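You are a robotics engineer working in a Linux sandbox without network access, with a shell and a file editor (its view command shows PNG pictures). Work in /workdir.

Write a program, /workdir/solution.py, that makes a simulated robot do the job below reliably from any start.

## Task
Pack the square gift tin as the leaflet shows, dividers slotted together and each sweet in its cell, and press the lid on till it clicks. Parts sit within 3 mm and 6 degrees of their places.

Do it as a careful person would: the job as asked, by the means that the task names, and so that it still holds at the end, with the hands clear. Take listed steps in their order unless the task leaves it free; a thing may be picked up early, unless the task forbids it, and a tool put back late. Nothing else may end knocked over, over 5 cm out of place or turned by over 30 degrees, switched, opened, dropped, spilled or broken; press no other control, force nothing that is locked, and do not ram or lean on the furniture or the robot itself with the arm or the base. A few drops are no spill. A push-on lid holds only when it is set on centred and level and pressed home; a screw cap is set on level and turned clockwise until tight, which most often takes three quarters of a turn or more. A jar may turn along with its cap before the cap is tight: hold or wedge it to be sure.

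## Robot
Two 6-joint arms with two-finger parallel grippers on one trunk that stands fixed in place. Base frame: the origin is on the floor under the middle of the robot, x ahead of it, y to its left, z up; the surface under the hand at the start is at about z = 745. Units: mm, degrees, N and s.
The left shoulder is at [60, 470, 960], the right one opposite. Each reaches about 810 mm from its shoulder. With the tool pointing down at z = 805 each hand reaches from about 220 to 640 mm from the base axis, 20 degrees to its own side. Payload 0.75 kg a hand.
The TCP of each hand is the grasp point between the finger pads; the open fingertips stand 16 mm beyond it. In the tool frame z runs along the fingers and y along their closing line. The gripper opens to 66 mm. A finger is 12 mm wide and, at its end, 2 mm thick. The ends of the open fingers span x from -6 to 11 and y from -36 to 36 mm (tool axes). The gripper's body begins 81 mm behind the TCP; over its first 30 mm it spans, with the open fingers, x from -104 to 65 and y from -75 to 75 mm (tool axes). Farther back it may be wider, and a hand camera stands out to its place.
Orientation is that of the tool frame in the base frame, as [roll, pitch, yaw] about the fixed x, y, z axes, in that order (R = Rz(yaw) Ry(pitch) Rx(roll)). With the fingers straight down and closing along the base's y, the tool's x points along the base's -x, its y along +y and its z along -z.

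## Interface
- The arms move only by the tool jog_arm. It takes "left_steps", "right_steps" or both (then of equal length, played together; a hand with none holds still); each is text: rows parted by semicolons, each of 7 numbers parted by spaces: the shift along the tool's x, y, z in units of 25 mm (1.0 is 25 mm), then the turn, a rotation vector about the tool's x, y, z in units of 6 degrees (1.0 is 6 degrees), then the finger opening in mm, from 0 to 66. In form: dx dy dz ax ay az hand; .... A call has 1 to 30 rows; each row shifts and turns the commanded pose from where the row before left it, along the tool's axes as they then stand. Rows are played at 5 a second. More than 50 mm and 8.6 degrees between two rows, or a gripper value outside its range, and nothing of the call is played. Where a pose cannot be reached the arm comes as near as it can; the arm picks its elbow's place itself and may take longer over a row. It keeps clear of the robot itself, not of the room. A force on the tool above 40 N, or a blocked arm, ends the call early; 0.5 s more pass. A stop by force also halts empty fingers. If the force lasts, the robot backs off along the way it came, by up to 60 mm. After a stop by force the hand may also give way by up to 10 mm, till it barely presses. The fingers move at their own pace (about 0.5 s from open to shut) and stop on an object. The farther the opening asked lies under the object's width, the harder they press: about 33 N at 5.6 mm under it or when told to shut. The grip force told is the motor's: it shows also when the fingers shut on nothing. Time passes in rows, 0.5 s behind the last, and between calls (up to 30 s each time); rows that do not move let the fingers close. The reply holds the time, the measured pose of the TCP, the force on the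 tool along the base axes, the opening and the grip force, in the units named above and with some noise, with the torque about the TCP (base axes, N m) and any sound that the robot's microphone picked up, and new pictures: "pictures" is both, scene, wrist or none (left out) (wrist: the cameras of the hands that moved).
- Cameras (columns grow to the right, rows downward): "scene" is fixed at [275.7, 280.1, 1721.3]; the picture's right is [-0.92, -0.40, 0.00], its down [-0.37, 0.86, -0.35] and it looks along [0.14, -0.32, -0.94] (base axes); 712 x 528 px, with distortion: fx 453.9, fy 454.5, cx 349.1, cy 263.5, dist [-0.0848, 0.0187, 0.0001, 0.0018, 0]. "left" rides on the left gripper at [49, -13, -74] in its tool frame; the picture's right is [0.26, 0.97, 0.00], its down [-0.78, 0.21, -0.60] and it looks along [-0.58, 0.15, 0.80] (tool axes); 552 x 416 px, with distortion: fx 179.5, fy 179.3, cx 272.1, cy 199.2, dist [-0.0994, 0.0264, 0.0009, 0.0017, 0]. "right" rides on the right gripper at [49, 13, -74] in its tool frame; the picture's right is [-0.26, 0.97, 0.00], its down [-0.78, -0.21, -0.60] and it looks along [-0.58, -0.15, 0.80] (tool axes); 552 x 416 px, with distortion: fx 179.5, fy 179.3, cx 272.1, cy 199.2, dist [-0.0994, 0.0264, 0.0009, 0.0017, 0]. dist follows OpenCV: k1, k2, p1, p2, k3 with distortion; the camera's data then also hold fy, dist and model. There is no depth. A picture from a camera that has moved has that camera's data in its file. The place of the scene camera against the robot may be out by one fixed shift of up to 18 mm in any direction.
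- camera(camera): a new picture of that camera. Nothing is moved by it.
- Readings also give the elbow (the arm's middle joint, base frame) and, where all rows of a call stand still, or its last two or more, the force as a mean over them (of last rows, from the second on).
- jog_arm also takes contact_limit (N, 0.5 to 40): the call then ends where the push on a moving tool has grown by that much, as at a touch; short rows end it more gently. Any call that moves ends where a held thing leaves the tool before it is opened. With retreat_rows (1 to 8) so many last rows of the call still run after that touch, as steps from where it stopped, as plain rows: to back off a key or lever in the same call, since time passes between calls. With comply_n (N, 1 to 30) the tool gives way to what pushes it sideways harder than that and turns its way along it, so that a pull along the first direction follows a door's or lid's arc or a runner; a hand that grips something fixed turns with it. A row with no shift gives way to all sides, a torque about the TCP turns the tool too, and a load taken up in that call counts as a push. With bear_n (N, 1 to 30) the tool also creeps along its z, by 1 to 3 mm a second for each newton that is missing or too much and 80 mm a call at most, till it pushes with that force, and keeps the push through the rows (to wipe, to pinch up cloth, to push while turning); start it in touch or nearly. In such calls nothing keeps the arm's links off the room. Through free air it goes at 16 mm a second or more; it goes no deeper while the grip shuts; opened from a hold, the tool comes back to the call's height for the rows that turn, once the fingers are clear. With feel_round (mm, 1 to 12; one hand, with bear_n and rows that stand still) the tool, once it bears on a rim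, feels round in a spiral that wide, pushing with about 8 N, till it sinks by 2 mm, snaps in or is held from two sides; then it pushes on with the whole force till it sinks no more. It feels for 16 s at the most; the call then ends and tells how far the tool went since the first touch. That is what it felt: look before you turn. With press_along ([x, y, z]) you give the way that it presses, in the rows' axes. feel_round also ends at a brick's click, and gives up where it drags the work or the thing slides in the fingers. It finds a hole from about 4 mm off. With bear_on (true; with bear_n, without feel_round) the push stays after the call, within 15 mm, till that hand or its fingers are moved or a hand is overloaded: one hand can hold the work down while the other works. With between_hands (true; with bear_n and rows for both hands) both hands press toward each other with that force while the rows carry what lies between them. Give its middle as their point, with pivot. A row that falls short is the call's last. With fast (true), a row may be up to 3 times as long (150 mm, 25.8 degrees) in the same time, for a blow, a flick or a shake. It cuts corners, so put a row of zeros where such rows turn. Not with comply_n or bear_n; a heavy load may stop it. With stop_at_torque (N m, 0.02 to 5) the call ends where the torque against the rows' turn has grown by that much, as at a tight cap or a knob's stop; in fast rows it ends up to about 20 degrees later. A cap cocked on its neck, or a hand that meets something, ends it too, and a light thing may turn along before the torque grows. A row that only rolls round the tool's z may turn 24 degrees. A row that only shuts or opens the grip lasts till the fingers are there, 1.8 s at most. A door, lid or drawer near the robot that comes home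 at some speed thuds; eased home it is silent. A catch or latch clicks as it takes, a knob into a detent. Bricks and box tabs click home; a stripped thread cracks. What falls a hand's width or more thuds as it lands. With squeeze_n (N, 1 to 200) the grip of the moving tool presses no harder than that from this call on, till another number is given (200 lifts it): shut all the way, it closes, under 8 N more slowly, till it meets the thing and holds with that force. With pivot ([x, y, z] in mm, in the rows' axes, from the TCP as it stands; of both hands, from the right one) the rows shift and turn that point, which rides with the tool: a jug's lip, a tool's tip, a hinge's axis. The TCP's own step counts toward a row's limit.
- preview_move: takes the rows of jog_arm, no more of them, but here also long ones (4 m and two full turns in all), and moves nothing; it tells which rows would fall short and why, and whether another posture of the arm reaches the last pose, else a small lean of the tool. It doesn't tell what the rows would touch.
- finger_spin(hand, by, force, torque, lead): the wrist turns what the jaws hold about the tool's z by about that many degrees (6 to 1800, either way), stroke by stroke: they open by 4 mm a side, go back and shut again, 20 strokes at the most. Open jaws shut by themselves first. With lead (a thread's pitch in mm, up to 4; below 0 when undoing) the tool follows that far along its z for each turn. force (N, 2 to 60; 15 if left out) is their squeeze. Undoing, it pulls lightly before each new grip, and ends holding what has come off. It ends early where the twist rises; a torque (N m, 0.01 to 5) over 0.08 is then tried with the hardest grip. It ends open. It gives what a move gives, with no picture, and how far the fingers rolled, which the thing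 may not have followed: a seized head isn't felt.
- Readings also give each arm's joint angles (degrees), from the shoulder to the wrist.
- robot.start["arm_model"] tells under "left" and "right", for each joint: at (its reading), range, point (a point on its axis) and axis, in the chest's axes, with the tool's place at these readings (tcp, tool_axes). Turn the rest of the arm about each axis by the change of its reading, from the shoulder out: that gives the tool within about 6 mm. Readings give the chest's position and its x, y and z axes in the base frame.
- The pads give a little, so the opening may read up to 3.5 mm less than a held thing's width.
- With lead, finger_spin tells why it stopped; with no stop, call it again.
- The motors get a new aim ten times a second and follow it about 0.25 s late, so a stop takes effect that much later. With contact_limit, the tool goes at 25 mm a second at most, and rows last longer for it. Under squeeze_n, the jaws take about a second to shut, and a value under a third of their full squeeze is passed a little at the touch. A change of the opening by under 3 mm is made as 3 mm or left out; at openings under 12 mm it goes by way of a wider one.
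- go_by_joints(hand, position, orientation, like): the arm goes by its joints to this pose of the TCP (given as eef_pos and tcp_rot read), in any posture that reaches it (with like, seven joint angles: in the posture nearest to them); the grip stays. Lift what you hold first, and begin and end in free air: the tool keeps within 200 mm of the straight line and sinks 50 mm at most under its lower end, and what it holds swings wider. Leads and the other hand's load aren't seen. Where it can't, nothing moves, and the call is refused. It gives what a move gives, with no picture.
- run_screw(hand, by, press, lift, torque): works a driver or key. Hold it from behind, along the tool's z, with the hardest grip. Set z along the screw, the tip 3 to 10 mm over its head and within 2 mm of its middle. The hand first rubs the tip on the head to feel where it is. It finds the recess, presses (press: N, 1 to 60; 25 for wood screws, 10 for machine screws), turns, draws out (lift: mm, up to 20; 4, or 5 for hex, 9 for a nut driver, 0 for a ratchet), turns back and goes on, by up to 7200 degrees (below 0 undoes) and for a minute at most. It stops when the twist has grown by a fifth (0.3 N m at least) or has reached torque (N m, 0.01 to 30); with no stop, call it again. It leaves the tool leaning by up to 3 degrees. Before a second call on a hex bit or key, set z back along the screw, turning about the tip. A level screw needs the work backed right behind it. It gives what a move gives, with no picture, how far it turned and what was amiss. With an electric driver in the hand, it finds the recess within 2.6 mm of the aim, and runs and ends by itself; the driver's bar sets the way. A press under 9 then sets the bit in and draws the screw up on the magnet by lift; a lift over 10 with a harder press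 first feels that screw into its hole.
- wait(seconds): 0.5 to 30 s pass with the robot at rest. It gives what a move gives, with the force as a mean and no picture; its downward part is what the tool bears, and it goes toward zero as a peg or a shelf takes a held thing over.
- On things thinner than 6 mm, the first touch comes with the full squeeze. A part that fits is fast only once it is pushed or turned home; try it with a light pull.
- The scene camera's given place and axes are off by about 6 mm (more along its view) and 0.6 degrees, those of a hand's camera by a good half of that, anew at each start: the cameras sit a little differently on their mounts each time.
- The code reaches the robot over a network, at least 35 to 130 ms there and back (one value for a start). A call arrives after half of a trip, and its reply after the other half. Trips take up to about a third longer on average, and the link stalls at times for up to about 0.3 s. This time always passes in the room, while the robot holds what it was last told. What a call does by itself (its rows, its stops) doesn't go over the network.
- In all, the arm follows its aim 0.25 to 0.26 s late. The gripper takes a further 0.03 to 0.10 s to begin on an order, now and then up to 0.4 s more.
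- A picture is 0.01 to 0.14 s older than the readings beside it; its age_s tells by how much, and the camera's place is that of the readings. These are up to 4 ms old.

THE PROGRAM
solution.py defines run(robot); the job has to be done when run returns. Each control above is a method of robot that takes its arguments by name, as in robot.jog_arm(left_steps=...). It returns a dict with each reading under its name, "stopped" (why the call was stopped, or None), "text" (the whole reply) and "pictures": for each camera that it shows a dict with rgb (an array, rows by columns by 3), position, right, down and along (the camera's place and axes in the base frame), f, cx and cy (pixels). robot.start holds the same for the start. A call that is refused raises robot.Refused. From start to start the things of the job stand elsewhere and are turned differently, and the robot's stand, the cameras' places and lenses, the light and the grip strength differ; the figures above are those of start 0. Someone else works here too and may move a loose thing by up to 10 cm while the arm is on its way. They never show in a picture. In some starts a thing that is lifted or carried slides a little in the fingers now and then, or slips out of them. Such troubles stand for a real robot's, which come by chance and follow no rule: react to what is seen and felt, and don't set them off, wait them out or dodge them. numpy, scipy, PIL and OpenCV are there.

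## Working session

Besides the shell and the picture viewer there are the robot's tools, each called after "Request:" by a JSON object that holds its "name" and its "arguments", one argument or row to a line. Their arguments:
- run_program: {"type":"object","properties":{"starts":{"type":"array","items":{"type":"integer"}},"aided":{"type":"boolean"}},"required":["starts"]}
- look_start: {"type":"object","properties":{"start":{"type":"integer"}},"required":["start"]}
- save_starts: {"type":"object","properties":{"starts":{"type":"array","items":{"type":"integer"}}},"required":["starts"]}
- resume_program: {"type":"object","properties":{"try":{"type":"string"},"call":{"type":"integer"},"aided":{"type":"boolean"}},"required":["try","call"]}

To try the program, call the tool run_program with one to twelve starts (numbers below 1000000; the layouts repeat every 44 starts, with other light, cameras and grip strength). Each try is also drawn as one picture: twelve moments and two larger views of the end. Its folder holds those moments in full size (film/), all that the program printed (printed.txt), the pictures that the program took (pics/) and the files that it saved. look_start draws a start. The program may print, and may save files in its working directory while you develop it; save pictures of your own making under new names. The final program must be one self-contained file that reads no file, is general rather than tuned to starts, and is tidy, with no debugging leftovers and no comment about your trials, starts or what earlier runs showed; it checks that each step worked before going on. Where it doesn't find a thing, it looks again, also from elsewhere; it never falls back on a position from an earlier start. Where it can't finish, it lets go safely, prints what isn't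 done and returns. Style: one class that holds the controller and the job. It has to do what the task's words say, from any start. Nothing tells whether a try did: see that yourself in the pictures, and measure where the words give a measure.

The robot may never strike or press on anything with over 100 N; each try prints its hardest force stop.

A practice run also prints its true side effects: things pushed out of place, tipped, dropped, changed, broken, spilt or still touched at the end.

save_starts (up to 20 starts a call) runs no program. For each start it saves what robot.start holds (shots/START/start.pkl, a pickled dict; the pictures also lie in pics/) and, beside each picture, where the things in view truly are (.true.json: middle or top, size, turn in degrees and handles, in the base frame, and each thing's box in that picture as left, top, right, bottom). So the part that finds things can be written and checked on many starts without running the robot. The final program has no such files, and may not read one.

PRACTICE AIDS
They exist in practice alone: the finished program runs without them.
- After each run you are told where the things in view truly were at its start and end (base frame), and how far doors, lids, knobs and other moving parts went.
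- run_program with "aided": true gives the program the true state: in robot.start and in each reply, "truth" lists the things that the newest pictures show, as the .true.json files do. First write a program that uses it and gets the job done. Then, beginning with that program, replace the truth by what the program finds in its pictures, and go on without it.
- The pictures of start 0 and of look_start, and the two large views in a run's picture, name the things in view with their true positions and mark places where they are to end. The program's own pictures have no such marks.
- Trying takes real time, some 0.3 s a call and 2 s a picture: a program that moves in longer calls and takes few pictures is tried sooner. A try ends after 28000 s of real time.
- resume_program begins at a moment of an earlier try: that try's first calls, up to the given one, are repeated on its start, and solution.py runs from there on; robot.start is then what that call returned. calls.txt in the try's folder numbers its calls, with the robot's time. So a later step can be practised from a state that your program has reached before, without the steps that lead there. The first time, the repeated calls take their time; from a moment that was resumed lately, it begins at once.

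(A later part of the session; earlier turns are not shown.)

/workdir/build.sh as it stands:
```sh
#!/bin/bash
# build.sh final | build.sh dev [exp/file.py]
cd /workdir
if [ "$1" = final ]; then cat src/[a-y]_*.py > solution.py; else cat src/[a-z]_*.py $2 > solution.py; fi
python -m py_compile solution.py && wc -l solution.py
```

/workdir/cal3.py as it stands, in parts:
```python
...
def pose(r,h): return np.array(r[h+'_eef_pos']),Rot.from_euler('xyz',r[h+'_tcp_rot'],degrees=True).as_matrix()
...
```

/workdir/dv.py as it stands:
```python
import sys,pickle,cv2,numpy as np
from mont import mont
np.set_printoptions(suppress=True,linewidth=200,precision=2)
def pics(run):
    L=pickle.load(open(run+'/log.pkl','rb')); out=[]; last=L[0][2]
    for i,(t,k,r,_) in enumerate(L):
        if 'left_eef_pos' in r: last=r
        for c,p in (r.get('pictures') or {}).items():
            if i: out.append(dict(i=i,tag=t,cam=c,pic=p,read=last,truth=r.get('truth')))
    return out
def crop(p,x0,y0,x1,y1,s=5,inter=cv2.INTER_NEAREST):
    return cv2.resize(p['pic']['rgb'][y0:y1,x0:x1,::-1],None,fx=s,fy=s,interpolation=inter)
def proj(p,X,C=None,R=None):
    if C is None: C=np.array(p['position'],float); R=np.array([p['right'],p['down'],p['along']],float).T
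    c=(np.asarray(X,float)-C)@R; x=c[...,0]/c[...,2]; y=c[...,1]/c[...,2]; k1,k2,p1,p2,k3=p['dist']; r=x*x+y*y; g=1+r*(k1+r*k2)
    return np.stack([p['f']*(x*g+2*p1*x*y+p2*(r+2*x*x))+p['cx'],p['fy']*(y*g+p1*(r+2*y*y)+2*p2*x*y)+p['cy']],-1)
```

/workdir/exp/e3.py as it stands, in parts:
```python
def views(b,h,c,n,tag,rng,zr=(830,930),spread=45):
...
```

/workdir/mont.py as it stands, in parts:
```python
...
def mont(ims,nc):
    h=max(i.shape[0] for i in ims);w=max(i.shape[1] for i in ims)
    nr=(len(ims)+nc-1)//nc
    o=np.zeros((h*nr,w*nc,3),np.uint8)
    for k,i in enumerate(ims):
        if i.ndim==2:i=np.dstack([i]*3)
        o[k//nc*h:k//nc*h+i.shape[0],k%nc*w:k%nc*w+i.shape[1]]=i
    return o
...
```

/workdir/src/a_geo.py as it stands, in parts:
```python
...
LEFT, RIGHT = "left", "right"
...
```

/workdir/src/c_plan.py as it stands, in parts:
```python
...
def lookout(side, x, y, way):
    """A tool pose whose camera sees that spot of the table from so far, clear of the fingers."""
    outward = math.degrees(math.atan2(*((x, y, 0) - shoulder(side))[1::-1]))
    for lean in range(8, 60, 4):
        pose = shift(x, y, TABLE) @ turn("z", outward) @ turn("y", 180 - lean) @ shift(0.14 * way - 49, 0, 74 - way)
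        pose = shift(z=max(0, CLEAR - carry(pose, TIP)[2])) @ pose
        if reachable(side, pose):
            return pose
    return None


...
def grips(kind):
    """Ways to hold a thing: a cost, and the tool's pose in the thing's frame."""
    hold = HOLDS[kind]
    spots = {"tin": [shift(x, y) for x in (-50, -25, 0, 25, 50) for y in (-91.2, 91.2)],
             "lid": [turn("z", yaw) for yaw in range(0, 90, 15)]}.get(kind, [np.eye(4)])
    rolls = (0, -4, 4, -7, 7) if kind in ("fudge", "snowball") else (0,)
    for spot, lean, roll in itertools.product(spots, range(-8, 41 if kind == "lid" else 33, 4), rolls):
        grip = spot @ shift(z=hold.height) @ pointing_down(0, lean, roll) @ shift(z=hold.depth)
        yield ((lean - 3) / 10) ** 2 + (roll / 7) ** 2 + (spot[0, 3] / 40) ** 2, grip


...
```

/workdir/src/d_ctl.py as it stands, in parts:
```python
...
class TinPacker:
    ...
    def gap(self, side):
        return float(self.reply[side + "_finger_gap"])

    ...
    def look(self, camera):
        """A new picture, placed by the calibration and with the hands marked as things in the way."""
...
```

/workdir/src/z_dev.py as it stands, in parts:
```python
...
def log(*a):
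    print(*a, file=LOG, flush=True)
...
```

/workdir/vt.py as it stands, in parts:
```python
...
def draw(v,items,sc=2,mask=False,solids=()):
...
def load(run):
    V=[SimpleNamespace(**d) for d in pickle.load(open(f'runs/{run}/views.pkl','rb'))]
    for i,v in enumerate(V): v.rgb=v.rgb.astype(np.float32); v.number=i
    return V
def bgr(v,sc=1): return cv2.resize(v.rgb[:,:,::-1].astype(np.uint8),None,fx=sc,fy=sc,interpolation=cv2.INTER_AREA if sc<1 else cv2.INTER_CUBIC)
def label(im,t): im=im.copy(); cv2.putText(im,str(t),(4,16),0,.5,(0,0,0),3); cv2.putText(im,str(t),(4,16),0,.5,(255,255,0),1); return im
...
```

```bash
cd /workdir && sed -i 's/for lean in range(8, 60, 4):/for lean in range(-4, 60, 4):/; s/range(-8, 41 if kind == "lid" else 33, 4)/range(-20, 41 if kind == "lid" else 33, 4)/; s/yield ((lean - 3) \/ 10) \*\* 2/yield (lean \/ 10) ** 2/' src/c_plan.py
./build.sh dev
```

```text
1117 solution.py
```

Request:
{"name": "run_program", "arguments": {
  "starts": [11,18,0],
  "aided": true
}}

```text
start 11: the program ran to its end; ended at 210 s after 87 calls; force stops 0; side effects: none; picture: runs/009_start11/film.png
truly, at the start (base frame, mm): 
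truly, at the end (base frame, mm): 
calls 87 sim 210 real 151

start 18: the program ran to its end; ended at 228 s after 90 calls; force stops 0; side effects: none; picture: runs/009_start18/film.png
truly, at the start (base frame, mm): 
truly, at the end (base frame, mm): 
calls 90 sim 228 real 165

start 0: the program ran to its end; ended at 215 s after 88 calls; force stops 0; side effects: none; picture: runs/009_start0/film.png
truly, at the start (base frame, mm): square gift tin middle [523.0, 1.0, 772.0], turned -34.0 degrees; card divider middle [297.0, 256.0, 767.0], turned -70.0 degrees; card divider middle [334.0, 270.0, 767.0], turned -70.0 degrees; card divider middle [372.0, 284.0, 767.0], turned -70.0 degrees; card divider middle [410.0, 297.0, 767.0], turned -70.0 degrees; pecan fudge square middle [360.0, -211.0, 762.0], turned -101.0 degrees; pecan fudge square middle [417.0, -307.0, 762.0], turned -94.0 degrees; pecan fudge square middle [488.0, -220.0, 762.0], turned -87.0 degrees; pecan fudge square middle [478.0, -340.0, 762.0], turned -101.0 degrees; snowball cookie middle [355.0, -271.0, 765.0], turned -94.0 degrees; snowball cookie middle [422.0, -244.0, 765.0], turned -87.0 degrees; snowball cookie middle [483.0, -280.0, 765.0], turned -101.0 degrees; snowball cookie middle [544.0, -317.0, 765.0], turned -94.0 degrees; blondie square middle [351.0, -330.0, 758.0], turned -87.0 degrees; blondie square middle [549.0, -253.0, 758.0], turned -101.0 degrees; square tin lid middle [565.0, 267.0, 767.0], turned -93.0 degrees
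truly, at the end (base frame, mm): square gift tin middle [357.0, 20.0, 772.0], turned -23.0 degrees; card divider middle [297.0, 256.0, 767.0], turned -70.0 degrees; card divider middle [334.0, 270.0, 767.0], turned -70.0 degrees; card divider middle [372.0, 284.0, 767.0], turned -70.0 degrees; card divider middle [410.0, 297.0, 767.0], turned -70.0 degrees; pecan fudge square middle [360.0, -211.0, 762.0], turned -101.0 degrees; pecan fudge square middle [417.0, -307.0, 762.0], turned -94.0 degrees; pecan fudge square middle [488.0, -220.0, 762.0], turned -87.0 degrees; pecan fudge square middle [478.0, -340.0, 762.0], turned -101.0 degrees; snowball cookie middle [355.0, -271.0, 765.0], turned -94.0 degrees; snowball cookie middle [422.0, -244.0, 765.0], turned -87.0 degrees; snowball cookie middle [483.0, -280.0, 765.0], turned -101.0 degrees; snowball cookie middle [544.0, -317.0, 765.0], turned -94.0 degrees; blondie square middle [351.0, -330.0, 758.0], turned -87.0 degrees; blondie square middle [549.0, -253.0, 758.0], turned -101.0 degrees; square tin lid middle [565.0, 267.0, 767.0], turned -93.0 degrees
calls 88 sim 215 real 154
```

```bash
cd /workdir && grep -v "move\|fingers [lr]\|fit [fbcl]" runs/009_start0/log.txt | cut -c1-330; for s in 11 18; do grep "calibrated\|stock\|drew\|False" runs/009_start$s/log.txt; grep learn runs/009_start$s/log.txt | awk '{printf "%s:%s ",$5,$6}'; echo; done
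```

```text
    fit tin [0] at [517.9  -3.8 760.7] 56.2 d [ 2.4  0.4 15.7  0.8  0.2 -0.8] n 238 1.00
   learn right True stay 0 +1.4 [0. 0. 0. 0. 0. 0.] [ 2.52 -2.35 -0.83  0.06  0.05  0.12]
    fit tin [2] at [527.1   1.4 751.5] 51.8 d [ 9.3 -4.   6.5 -1.1 -3.9 -4.4] n 127 0.61
    fit tin [2] at [531.3   7.4 750.5] 52.0 d [ 0.2 -2.8  5.5 -0.7 -1.6  1. ] n 198 0.95
   learn right True stay 0 +0.6 [-0.01  0.08  0.19 -0.58  1.5   0.61] [ 2.52 -2.28 -0.84  0.1   0.05  0.13]
    fit tin [3] at [510.6  19.5 752.8] 55.7 d [ 6.8 18.2  7.8  2.1 -3.2  3.1] n 164 0.92
   learn right True stay 0 +10.9 [ 0.01  0.09  0.3   0.82  3.64 -3.46] [ 2.54 -2.46 -1.09 -0.07  0.01  0.01]
    fit tin [4] at [506.8   4.2 745.2] 56.5 d [ 0.4 -0.3  0.2  0.1  0.1 -0.1] n 192 0.98
   learn right True stay 0 +1.3 [ 0.    0.22  0.1   0.82  3.7  -3.42] [ 2.67 -2.47 -1.14 -0.08 -0.06 -0.01]
    fit tin [5] at [507.6   4.2 745.6] 56.4 d [ 0.3 -0.6  0.6  0.  -0.1 -0. ] n 203 0.89
   learn right True stay 0 +1.4 [-0.    0.19  0.15  0.79  3.71 -3.36] [ 2.7  -2.52 -1.17 -0.11 -0.09 -0.03]
    fit tin [6] at [507.4   3.4 745. ] 56.5 d [-0.2 -0.6 -0.   0.1  0.1  0.1] n 165 1.00
   learn right True stay 0 +2.5 [-0.    0.18  0.17  0.79  3.71 -3.29] [ 2.63 -2.56 -1.2  -0.11 -0.07 -0.05]
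  calibrated ('right', 5) guides -36.0 [506.99   3.78 745.  ] 56.4
  stock [('blondie', [336.0, -329.0], 3, 1.0), ('blondie', [534.0, -251.0], 78, 0.99), ('fudge', [465.0, -338.0], 80, 1.0), ('fudge', [473.0, -218.0], 3, 0.99), ('fudge', [402.0, -306.0], -4, 0.98), ('fudge', [345.0, -210.0], 78, 0.98)]
   learn left True stay 0 +1.7 [ 0.  0.  0.  0. -0.  0.] [ 0.55  1.55 -4.13 -0.01  0.02 -0.05]
    fit tin [13] at [522.4  -1.6 743.6] 55.6 d [  4.1 -15.9  -1.4  -1.1  -1.7  -0.8] n 197 0.98
   learn left True stay 0 +2.2 [ 0.34 -0.39  0.15 -2.32  0.83  1.1 ] [ 0.47  1.63 -4.13  0.04  0.07 -0.02]
    fit tin [14] at [513.   -6.7 746.3] 55.3 d [-3.8 -1.9  1.3 -0.2  0.4 -0.2] n 179 1.00
   learn left True stay 0 +5.1 [ 0.2  -0.96  1.22 -1.82  0.78  0.3 ] [ 0.45  2.23 -4.55  0.36  0.07 -0.01]
    fit tin [15] at [511.4  -0.8 744.9] 55.9 d [-0.1 -0.5 -0.1  0.2 -0.   0. ] n 220 0.98
   learn left True stay 0 +1.6 [ 0.21 -0.98  1.31 -1.88  0.64  0.39] [ 0.61  2.23 -4.77  0.34 -0.02 -0.05]
    fit tin [16] at [511.    1.1 743.2] 55.7 d [ 1.1  1.2 -1.8  0.2 -0.  -0.2] n 242 0.95
   learn left True stay 0 +7.1 [ 0.1  -0.69  0.86 -1.66  0.69  0.23] [ 0.57  2.27 -4.96  0.3  -0.   -0.04]
    fit tin [17] at [514.8  -1.7 745.1] 55.8 d [ 1.4 -1.9  0.1  0.  -0.6  0. ] n 162 0.97
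   learn left True stay 0 +15.6 [ 0.1  -0.39  0.39 -1.74  0.82  0.37] [ 0.55  2.28 -5.01  0.37 -0.02 -0.07]
  calibrated ('left', 5) guides -39.1 [513.62  -3.15 745.  ] 55.6
  stock [('lid', [558.0, 261.0], 87, 0.77), ('card', [290.0, 252.0], 110, 0.67), ('card', [403.0, 292.0], 110, 0.58), ('card', [328.0, 265.0], 110, 0.58), ('card', [367.0, 278.0], 110, 0.41)]
    plan left tin [514.  -3.] [364. -13.] cost 0.8 lean -0 roll 0 yaw -124 -> -100
    plan right tin [514.  -3.] [364. -13.] cost 0.9 lean -0 roll 0 yaw -34 -> -10
  drew tin [513.62  -3.15] 55.6 -> [363.62 -13.15] 79.6 edge 248.2640667416222
    fit tin [20] at [340.9   9.3 759.5] 67.4 d [ 18.   26.4  14.5  -1.5  -1.6 -12.3] n 131 0.72
    fit tin [20] at [348.8  16.  746. ] 66.9 d [-0.3  3.3  1.   0.1  0.1  0.9] n 207 1.00
   learn right True stay 1 +6.2 [-0.85  0.11  0.29  0.81  3.7  -3.37] [ 2.43 -2.54 -1.19 -0.1   0.01 -0.05]
    fit tin [21] at [349.   16.7 745.8] 67.0 d [ 0.9  0.3  0.8  0.  -0.   0. ] n 296 0.99
   learn right True stay 1 +4.3 [-0.85  0.1   0.32  0.78  3.7  -3.31] [ 2.41 -2.56 -1.18 -0.1   0.04 -0.02]
    fit tin [22] at [347.4  16.2 745.5] 66.9 d [-0.4  1.5  0.5  0.1  0.1  0. ] n 169 0.99
   learn right True stay 1 +5.3 [-0.84  0.13  0.27  0.79  3.68 -3.31] [ 2.45 -2.6  -1.13 -0.13  0.01 -0.04]
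    fit tin [23] at [348.   18.  746.2] 67.0 d [ 1.1  1.2  1.2  0.4 -0.1  0.1] n 243 1.00
   learn right True stay 1 +14.9 [-0.81  0.26  0.06  0.73  3.72 -3.23] [ 2.52 -2.73 -0.9  -0.15 -0.05 -0.07]
    fit tin [24] at [348.7  17.2 744.5] 66.8 d [-0.6  0.1 -0.5  0.1  0.1 -0.1] n 154 0.97
   learn right True stay 1 +2.7 [-0.8   0.28  0.02  0.71  3.73 -3.18] [ 2.49 -2.72 -0.89 -0.16 -0.04 -0.08]
  calibrated ('right', 5) guides -43.1 [349.07  17.73 745.  ] 66.8
    fit tin [25] at [349.3  18.6 744.6] 67.1 d [ 0.9  0.1 -0.4 -0.1 -0.2  0.3] n 177 0.92
   learn left True stay 1 +6.4 [ 0.2  -0.31  0.24 -1.76  0.9   0.52] [ 0.56  2.34 -5.11  0.4  -0.03 -0.07]
    fit tin [26] at [349.4  18.6 745. ] 67.1 d [ 0.7  0.3 -0.  -0.2 -0.6  0.2] n 209 0.95
   learn left True stay 1 +10.7 [ 0.21 -0.23  0.13 -1.78  0.93  0.58] [ 0.47  2.32 -5.29  0.38  0.01 -0.07]
    fit tin [27] at [350.1  18.3 744.3] 67.1 d [ 0.7 -0.3 -0.7 -0.  -0.4  0.2] n 186 1.00
   learn left True stay 1 +9.6 [ 0.2  -0.23  0.13 -1.77  0.89  0.55] [ 0.51  2.3  -5.37  0.35 -0.01 -0.06]
    fit tin [28] at [349.5  16.6 745.8] 66.9 d [-1.1 -0.3  0.8 -0.  -0.2  0. ] n 294 1.00
   learn left True stay 1 +10.9 [ 0.18 -0.2   0.07 -1.75  0.92  0.57] [ 0.49  2.26 -5.27  0.37 -0.   -0.07]
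    fit tin [29] at [349.2  17.8 744.5] 67.1 d [ 0.3  0.7 -0.5 -0.3 -0.2  0.2] n 192 0.98
   learn left True stay 1 +9.1 [ 0.18 -0.19  0.04 -1.74  0.94  0.58] [ 0.43  2.29 -5.19  0.39  0.01 -0.09]
  calibrated ('left', 5) guides -39.4 [349.71  17.36 745.  ] 66.9
  calibrated ('right', 5) guides -32.7 [557.23  -7.17 745.  ] 20.1
  stock [('blondie', [433.0, -340.0], 13, 1.0), ('blondie', [616.0, -229.0], 86, 0.91), ('fudge', [550.0, -208.0], 11, 0.96), ('fudge', [495.0, -306.0], 7, 0.96), ('fudge', [422.0, -221.0], 0, 0.85), ('fudge', [561.0, -327.0], 2, 0.83)]
  calibrated ('left', 5) guides -30.8 [550.     0.84 745.  ] 20.9
  stock [('lid', [598.0, 314.0], 87, 0.69), ('card', [440.0, 276.0], 92, 0.76), ('card', [321.0, 273.0], 91, 0.66), ('card', [400.0, 275.0], 92, 0.49), ('card', [361.0, 272.0], 91, 0.44)]
  drew tin [550.     0.84] 20.9 -> [390.    -9.16] 0.0 edge 288.17454502631347
  calibrated ('right', 5) guides -42.7 [364.77 -44.25 745.  ] 8.2
  calibrated ('left', 5) guides -41.1 [364.96 -43.56 745.  ] 8.1
0:+1.8 0:+0.1 0:+6.8 0:+1.5 0:+12.0 0:+3.3 0:+3.0 0:+1.8 0:+6.4 0:+2.9 0:+6.6 0:+1.9 1:+4.2 1:+13.5 1:+12.0 1:+22.1 1:+5.3 1:+13.1 1:+8.8 1:+2.6 1:+3.6 1:+3.8 
  calibrated ('right', 5) guides 47.5 [535.93  47.55 745.  ] 4.8
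  stock [('blondie', [444.0, -340.0], 8, 0.99), ('blondie', [635.0, -246.0], 0, 0.76), ('fudge', [571.0, -219.0], 7, 0.92), ('fudge', [508.0, -311.0], 1, 0.91), ('fudge', [443.0, -220.0], 81, 0.88), ('fudge', [572.0, -338.0], 75, 0.75)]
  calibrated ('left', 5) guides 35.8 [528.03  55.55 745.  ] 5.6
  stock [('lid', [619.0, 314.0], 9, 0.77), ('card', [454.0, 311.0], 101, 0.86), ('card', [377.0, 295.0], 102, 0.82), ('card', [416.0, 301.0], 102, 0.77), ('card', [339.0, 286.0], 103, 0.45)]
  drew tin [528.03  55.55] 5.6 -> [388.03  -4.45] 0.0 edge 291.19138998129085
  calibrated ('right', 5) guides 39.7 [393.23  -4.41 745.  ] 0.4
  calibrated ('left', 5) guides 44.8 [393.42  -3.82 745.  ] 0.3
0:+2.1 0:+0.8 0:+2.9 0:+3.7 0:+10.8 0:+3.8 0:+3.4 0:+2.4 0:+17.1 0:+2.5 0:+7.0 0:+14.3 1:+2.9 1:+3.1 1:+3.4 1:+2.3 1:+2.6 1:+13.8 1:+7.3 1:+2.5 1:+7.5 1:+5.0 
```

```bash
cd /workdir && for s in 0 11 18; do grep -B9 "drew" runs/009_start$s/log.txt | cut -c1-200; done; cat >> vt.py <<'E'
def shown(v,sc=1,mask=False,guess=False,kinds=None):
    it=[(k,v.pose@g,(255,0,255)) for k,p,g in v.fits if guess and (not kinds or k in kinds)]+[(k,v.pose@p) for k,p,g in v.fits if not kinds or k in kinds]
    return label(draw(v,it,sc,mask),'%d #%d %s'%(v.number,v.call,v.tag))
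E
cat > sv.py <<'E'
from vt import *
# sv.py run ncols scale idx...
V=load(sys.argv[1])
if len(sys.argv)==2: print([(v.number,v.tag.split('/')[-1]) for v in V]); sys.exit()
sc=float(sys.argv[3]); raw=sc<0; sc=abs(sc)
cv2.imwrite('v/a.png',mont([label(bgr(V[int(i)],sc),i) if raw else shown(V[int(i)],sc) for i in sys.argv[4:]],int(sys.argv[2])))
E
python sv.py 009_start0 4 .85 7 11 18 19 20 21 26 28
```

```text
      #53 move l [438.3  48.3 845. ] miss [-1.7  0.1  0.2] trim [ 0.08  0.17 -0.13 -0.02 -0.22 -0.04] F [-5.2, 4.8, -1.5] gap 24.0
      #54 move l [438.3  48.3 822. ] miss [ 0.3 -0.7  1. ] trim [ 0.08  0.15 -0.04 -0.01 -0.27 -0.06] F [2.6, -2.9, 0.6] gap 24.0
      #55 move l [438.3  48.3 777. ] miss [-0.7  1.9  1.7] trim [ 0.08  0.36 -0.34 -0.08 -0.15 -0.03] F [-1.8, 2.1, -0.3] gap 24.0
      #56 move l [438.3  48.3 777. ] miss [-0.5  0.3  0.7] trim [ 0.09  0.43 -0.42 -0.08 -0.14  0.01] F [-3.0, 2.4, -0.7] gap 24.0
      #57 fingers l (0,) {} 0.0 25.7
      #58 move l [273.9   3.3 777. ] miss [ 1.5 -0.3 -3.8] trim [ 0.07  0.28 -0.38 -0.14 -0.    0.11] F [1.0, -0.7, 0.3] gap 0.0
      #59 fingers l (24,) {} 24.0 0.1
      #60 move l [274.9   3.2 833.5] miss [ 0.1 -0.  -4.6] trim [ 0.07  0.08 -0.3  -0.15 -0.    0.09] F [0.9, -0.8, -1.1] gap 24.0
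      #61 fingers l (0,) {} 0.0 25.5
  drew tin [513.62  -3.15] 55.6 -> [363.62 -13.15] 79.6 edge 248.2640667416222
      #54 fingers r (24,) {} 24.0 0.1
      #55 move r [473.7 -55.  845. ] miss [-2.1  2.3 -2. ] trim [ 0.15  0.45 -0.58 -0.05  0.12  0.34] F [4.2, 3.6, 1.0] gap 24.0
      #56 move r [473.7 -55.  822. ] miss [-1.3  2.3  1.9] trim [ 0.06  0.49 -0.55 -0.02  0.12  0.27] F [0.5, 0.1, 1.3] gap 24.0
      #57 move r [473.7 -55.  777. ] miss [-0.2  0.6 -0.4] trim [ 0.07  0.37 -0.34 -0.07 -0.04  0.28] F [1.2, 2.2, -0.4] gap 24.0
      #58 fingers r (0,) {} 0.0 25.9
      #59 move r [298.8 -34.2 777. ] miss [ 2.1 -1.8 -1.9] trim [ 0.15  0.33 -0.39 -0.04  0.05  0.28] F [1.1, 1.2, -0.5] gap 0.0
      #60 fingers r (24,) {} 23.9 0.0
      #61 move r [300.7 -36.  835.2] miss [ 0.  -0.6 -3.3] trim [ 0.15  0.19 -0.34 -0.    0.01  0.2 ] F [3.0, 3.1, -0.9] gap 24.0
      #62 fingers r (0,) {} 0.0 25.7
  drew tin [550.     0.84] 20.9 -> [390.    -9.16] 0.0 edge 288.17454502631347
      #55 fingers l (24,) {} 24.1 0.1
      #56 move l [437.3  46.7 845. ] miss [2.  0.5 1.8] trim [ 0.01  0.28 -0.34 -0.09  0.02  0.04] F [-4.0, 3.2, -0.7] gap 24.1
      #57 move l [437.3  46.7 822. ] miss [0.6 0.4 0. ] trim [-0.01  0.35 -0.48 -0.09  0.15  0.06] F [-2.6, 2.8, -0.6] gap 24.1
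      #58 move l [437.3  46.7 777. ] miss [-0.2  0.9 -0.9] trim [-0.03  0.4  -0.62 -0.09  0.25  0.02] F [-1.0, 1.5, -0.4] gap 24.1
      #59 fingers l (0,) {} 2.6 22.4
      #60 move l [296.8  -4.5 777. ] miss [ 4.2  0.9 -0.3] trim [-0.15  0.33 -0.52 -0.12  0.23  0.04] F [1.5, -1.2, 0.3] gap 2.6
      #61 fingers l (24,) {} 23.7 0.0
      #62 move l [297.7  -5.2 836.9] miss [-1.8  1.3 -4.3] trim [-0.12  0.25 -0.63 -0.12  0.27  0.05] F [-0.9, 1.9, -0.3] gap 23.7
      #63 fingers l (0,) {} 0.0 17.7
  drew tin [528.03  55.55] 5.6 -> [388.03  -4.45] 0.0 edge 291.19138998129085
```

View /workdir/v/a.png

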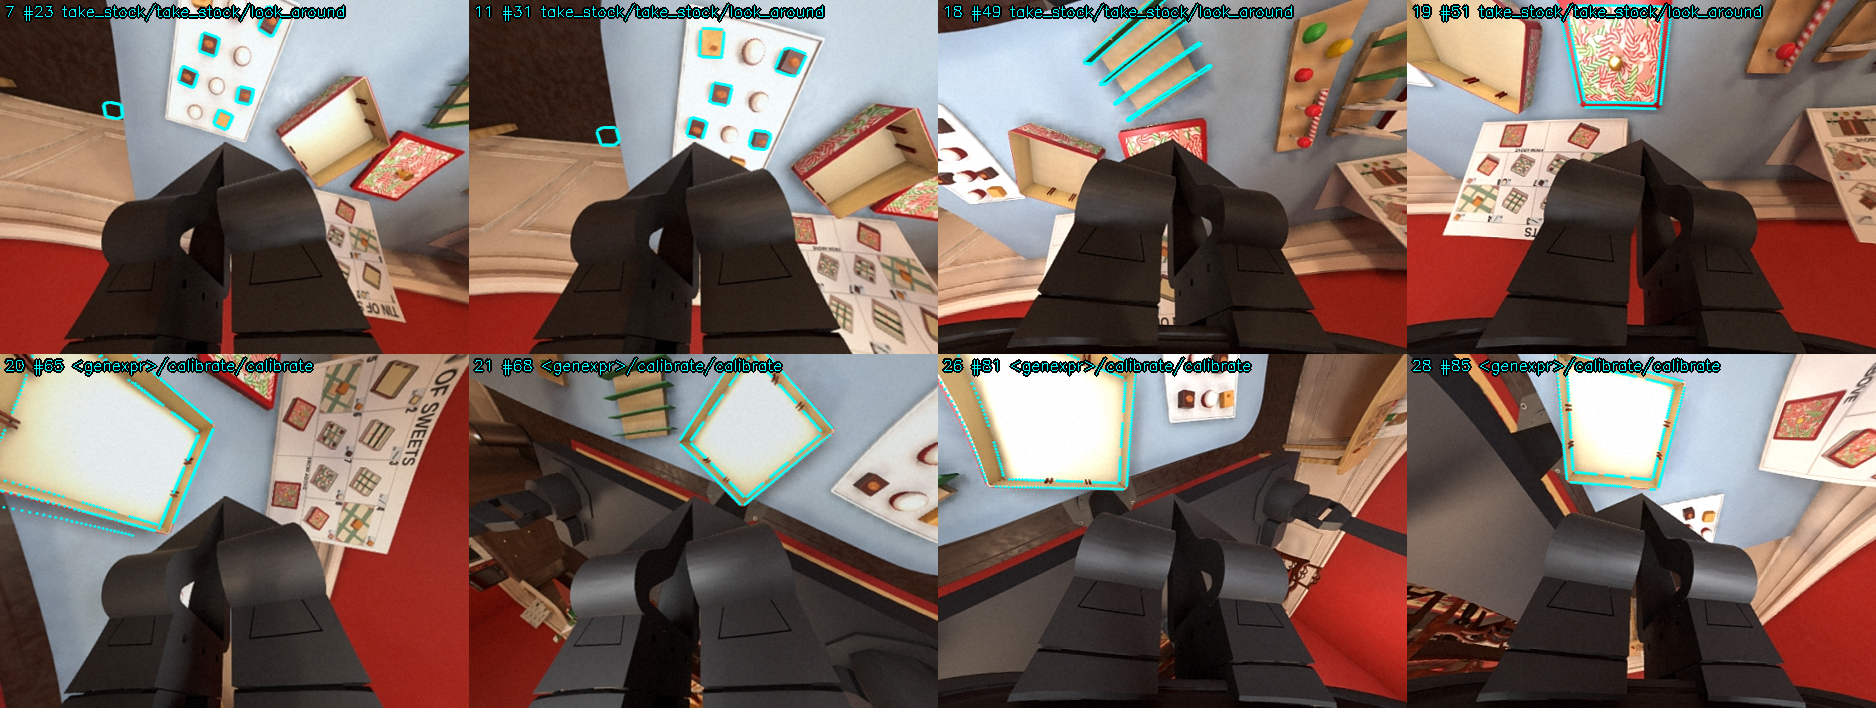

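```bash
cd /workdir && ls runs/009_start0 runs/009_start0/film; sed -n 52,62p runs/009_start0/calls.txt | cut -c1-250; python - <<'E'
import pickle
L=pickle.load(open('runs/005_start0/log.pkl','rb'))
for t,k,r,c in L:
    if t in('wall','pinch','drag') and 'left_eef_pos' in r: print(t,str(k)[-150:],r['left_eef_pos'],r['left_finger_gap'],r['left_grip_force'])
E
```

```text
runs/009_start0:
calls.txt
film
film.png
log.txt
pics
printed.txt
solution.py
views.pkl

runs/009_start0/film:
00_0s.png
01_8s.png
02_26s.png
03_37s.png
04_57s.png
05_72s.png
06_97s.png
07_117s.png
08_139s.png
09_165s.png
10_196s.png
11_215s.png
52 112.2 s jog_arm
53 117.1 s jog_arm
54 118.7 s jog_arm
55 120.5 s jog_arm
56 121.8 s jog_arm
57 123.2 s jog_arm
58 128.1 s jog_arm
59 129.4 s jog_arm
60 131.4 s jog_arm
61 132.8 s jog_arm
62 134.2 s jog_arm
wall 7 0.00000 0.00000 1.15385 40.00000;0.00000 0.00000 0.03077 0.00000 0.00000 1.15385 40.00000;0.00000 0.00000 0.03077 0.00000 0.00000 1.15385 40.00000'} [447.0, 50.2, 844.7] 40.0 0.0
wall 7 0.00000 0.00000 0.00000 40.00000;0.00000 0.00000 0.34667 0.00000 0.00000 0.00000 40.00000;0.00000 0.00000 0.34667 0.00000 0.00000 0.00000 40.00000'} [447.8, 50.1, 793.6] 40.0 0.1
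drag 000 0.00000 -0.19792 0.00000;-0.07659 -0.30800 -0.00500 0.00000 0.00000 -0.19792 0.00000;-0.07019 -0.30953 -0.00500 0.00000 0.00000 -0.19792 0.00000'} [328.1, 60.4, 790.0] 2.5 33.3
```

View /workdir/runs/009_start0/film.png

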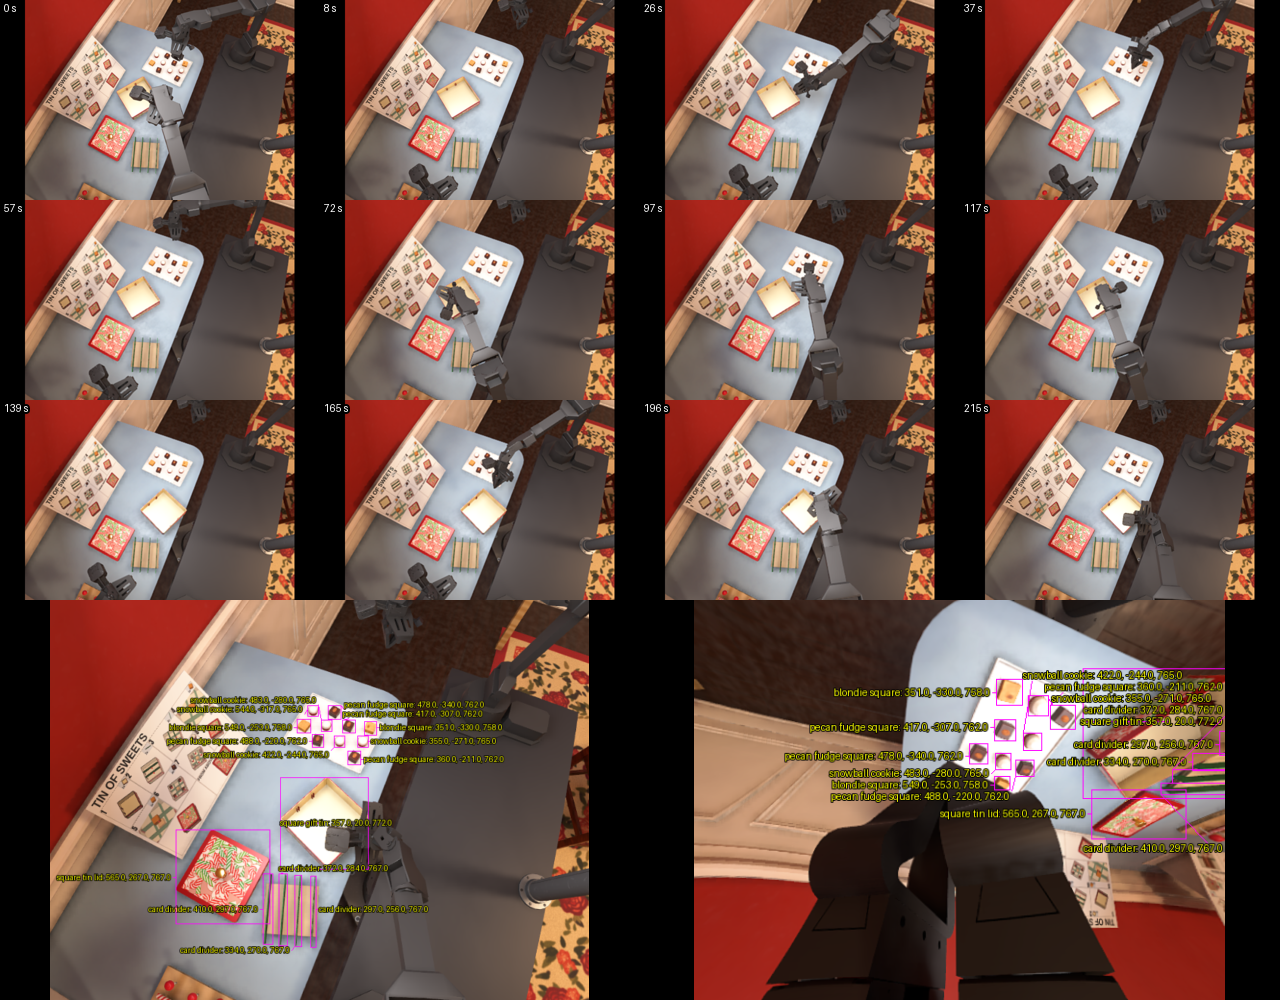

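```bash
cd /workdir && cat > exp/e6.py <<'E'
def main(j):
    def rows(ops,dz=0,**k):
        j.reply=j.robot.jog_arm(left_steps=';'.join('0 0 %f 0 0 0 %f'%(dz/25/len(ops),o) for o in ops),**k); print(ops,dz,k,j.gap(LEFT),j.reply['left_grip_force'],j.reply['left_eef_pos'])
    j.look(LEFT)
    rows([16,12,8,4,0,0]); j.look(LEFT); rows([24]*2); j.look(LEFT)
    rows([0]*3,squeeze_n=6); j.look(LEFT); rows([0]*2,squeeze_n=20); rows([0]*2,squeeze_n=200); rows([24]*2)
    rows([0]*3,squeeze_n=15); j.look(LEFT); rows([24]*2)
    rows([0]*3,squeeze_n=200); j.look(LEFT); rows([24]*2); j.look(LEFT)
    rows([0]*3); j.look(LEFT)
E
./build.sh dev exp/e6.py
```

```text
1126 solution.py
```

Request:
{"name": "resume_program", "arguments": {
  "try": "009_start0",
  "call": 56
}}

```text
start 0: the program ran to its end; ended at 139 s after 21 calls; force stops 0; side effects: none; picture: runs/010_start0/film.png
truly, at the start (base frame, mm): square gift tin middle [523.0, 1.0, 772.0], turned -34.0 degrees; card divider middle [297.0, 256.0, 767.0], turned -70.0 degrees; card divider middle [334.0, 270.0, 767.0], turned -70.0 degrees; card divider middle [372.0, 284.0, 767.0], turned -70.0 degrees; card divider middle [410.0, 297.0, 767.0], turned -70.0 degrees; pecan fudge square middle [360.0, -211.0, 762.0], turned -101.0 degrees; pecan fudge square middle [417.0, -307.0, 762.0], turned -94.0 degrees; pecan fudge square middle [488.0, -220.0, 762.0], turned -87.0 degrees; pecan fudge square middle [478.0, -340.0, 762.0], turned -101.0 degrees; snowball cookie middle [355.0, -271.0, 765.0], turned -94.0 degrees; snowball cookie middle [422.0, -244.0, 765.0], turned -87.0 degrees; snowball cookie middle [483.0, -280.0, 765.0], turned -101.0 degrees; snowball cookie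 middle [544.0, -317.0, 765.0], turned -94.0 degrees; blondie square middle [351.0, -330.0, 758.0], turned -87.0 degrees; blondie square middle [549.0, -253.0, 758.0], turned -101.0 degrees; square tin lid middle [565.0, 267.0, 767.0], turned -93.0 degrees
truly, at the end (base frame, mm): square gift tin middle [460.0, 24.0, 772.0], turned -33.0 degrees; card divider middle [297.0, 256.0, 767.0], turned -70.0 degrees; card divider middle [334.0, 270.0, 767.0], turned -70.0 degrees; card divider middle [372.0, 284.0, 767.0], turned -70.0 degrees; card divider middle [410.0, 297.0, 767.0], turned -70.0 degrees; pecan fudge square middle [360.0, -211.0, 762.0], turned -101.0 degrees; pecan fudge square middle [417.0, -307.0, 762.0], turned -94.0 degrees; pecan fudge square middle [488.0, -220.0, 762.0], turned -87.0 degrees; pecan fudge square middle [478.0, -340.0, 762.0], turned -101.0 degrees; snowball cookie middle [355.0, -271.0, 765.0], turned -94.0 degrees; snowball cookie middle [422.0, -244.0, 765.0], turned -87.0 degrees; snowball cookie middle [483.0, -280.0, 765.0], turned -101.0 degrees; snowball cookie middle [544.0, -317.0, 765.0], turned -94.0 degrees; blondie square middle [351.0, -330.0, 758.0], turned -87.0 degrees; blondie square middle [549.0, -253.0, 758.0], turned -101.0 degrees; square tin lid middle [565.0, 267.0, 767.0], turned -93.0 degrees
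[16, 12, 8, 4, 0, 0] 0 {} 0.0 25.6 [442.0, 45.7, 791.7]
[24, 24] 0 {} 24.0 0.2 [442.1, 45.6, 791.8]
[0, 0, 0] 0 {'squeeze_n': 6} 0.0 0.1 [442.2, 45.6, 792.0]
[0, 0] 0 {'squeeze_n': 20} 0.0 0.1 [442.3, 45.5, 792.0]
[0, 0] 0 {'squeeze_n': 200} 0.0 0.0 [442.3, 45.5, 792.1]
[24, 24] 0 {} 24.0 0.0 [442.6, 45.2, 792.0]
[0, 0, 0] 0 {'squeeze_n': 15} 0.6 0.0 [442.5, 45.3, 791.9]
[24, 24] 0 {} 23.6 0.1 [442.5, 45.3, 791.8]
[0, 0, 0] 0 {'squeeze_n': 200} 0.0 25.5 [442.5, 45.4, 791.8]
[24, 24] 0 {} 24.0 0.1 [442.5, 45.4, 791.7]
[0, 0, 0] 0 {} 0.0 26.0 [442.4, 45.5, 791.6]
calls 21 sim 138 real 16
```

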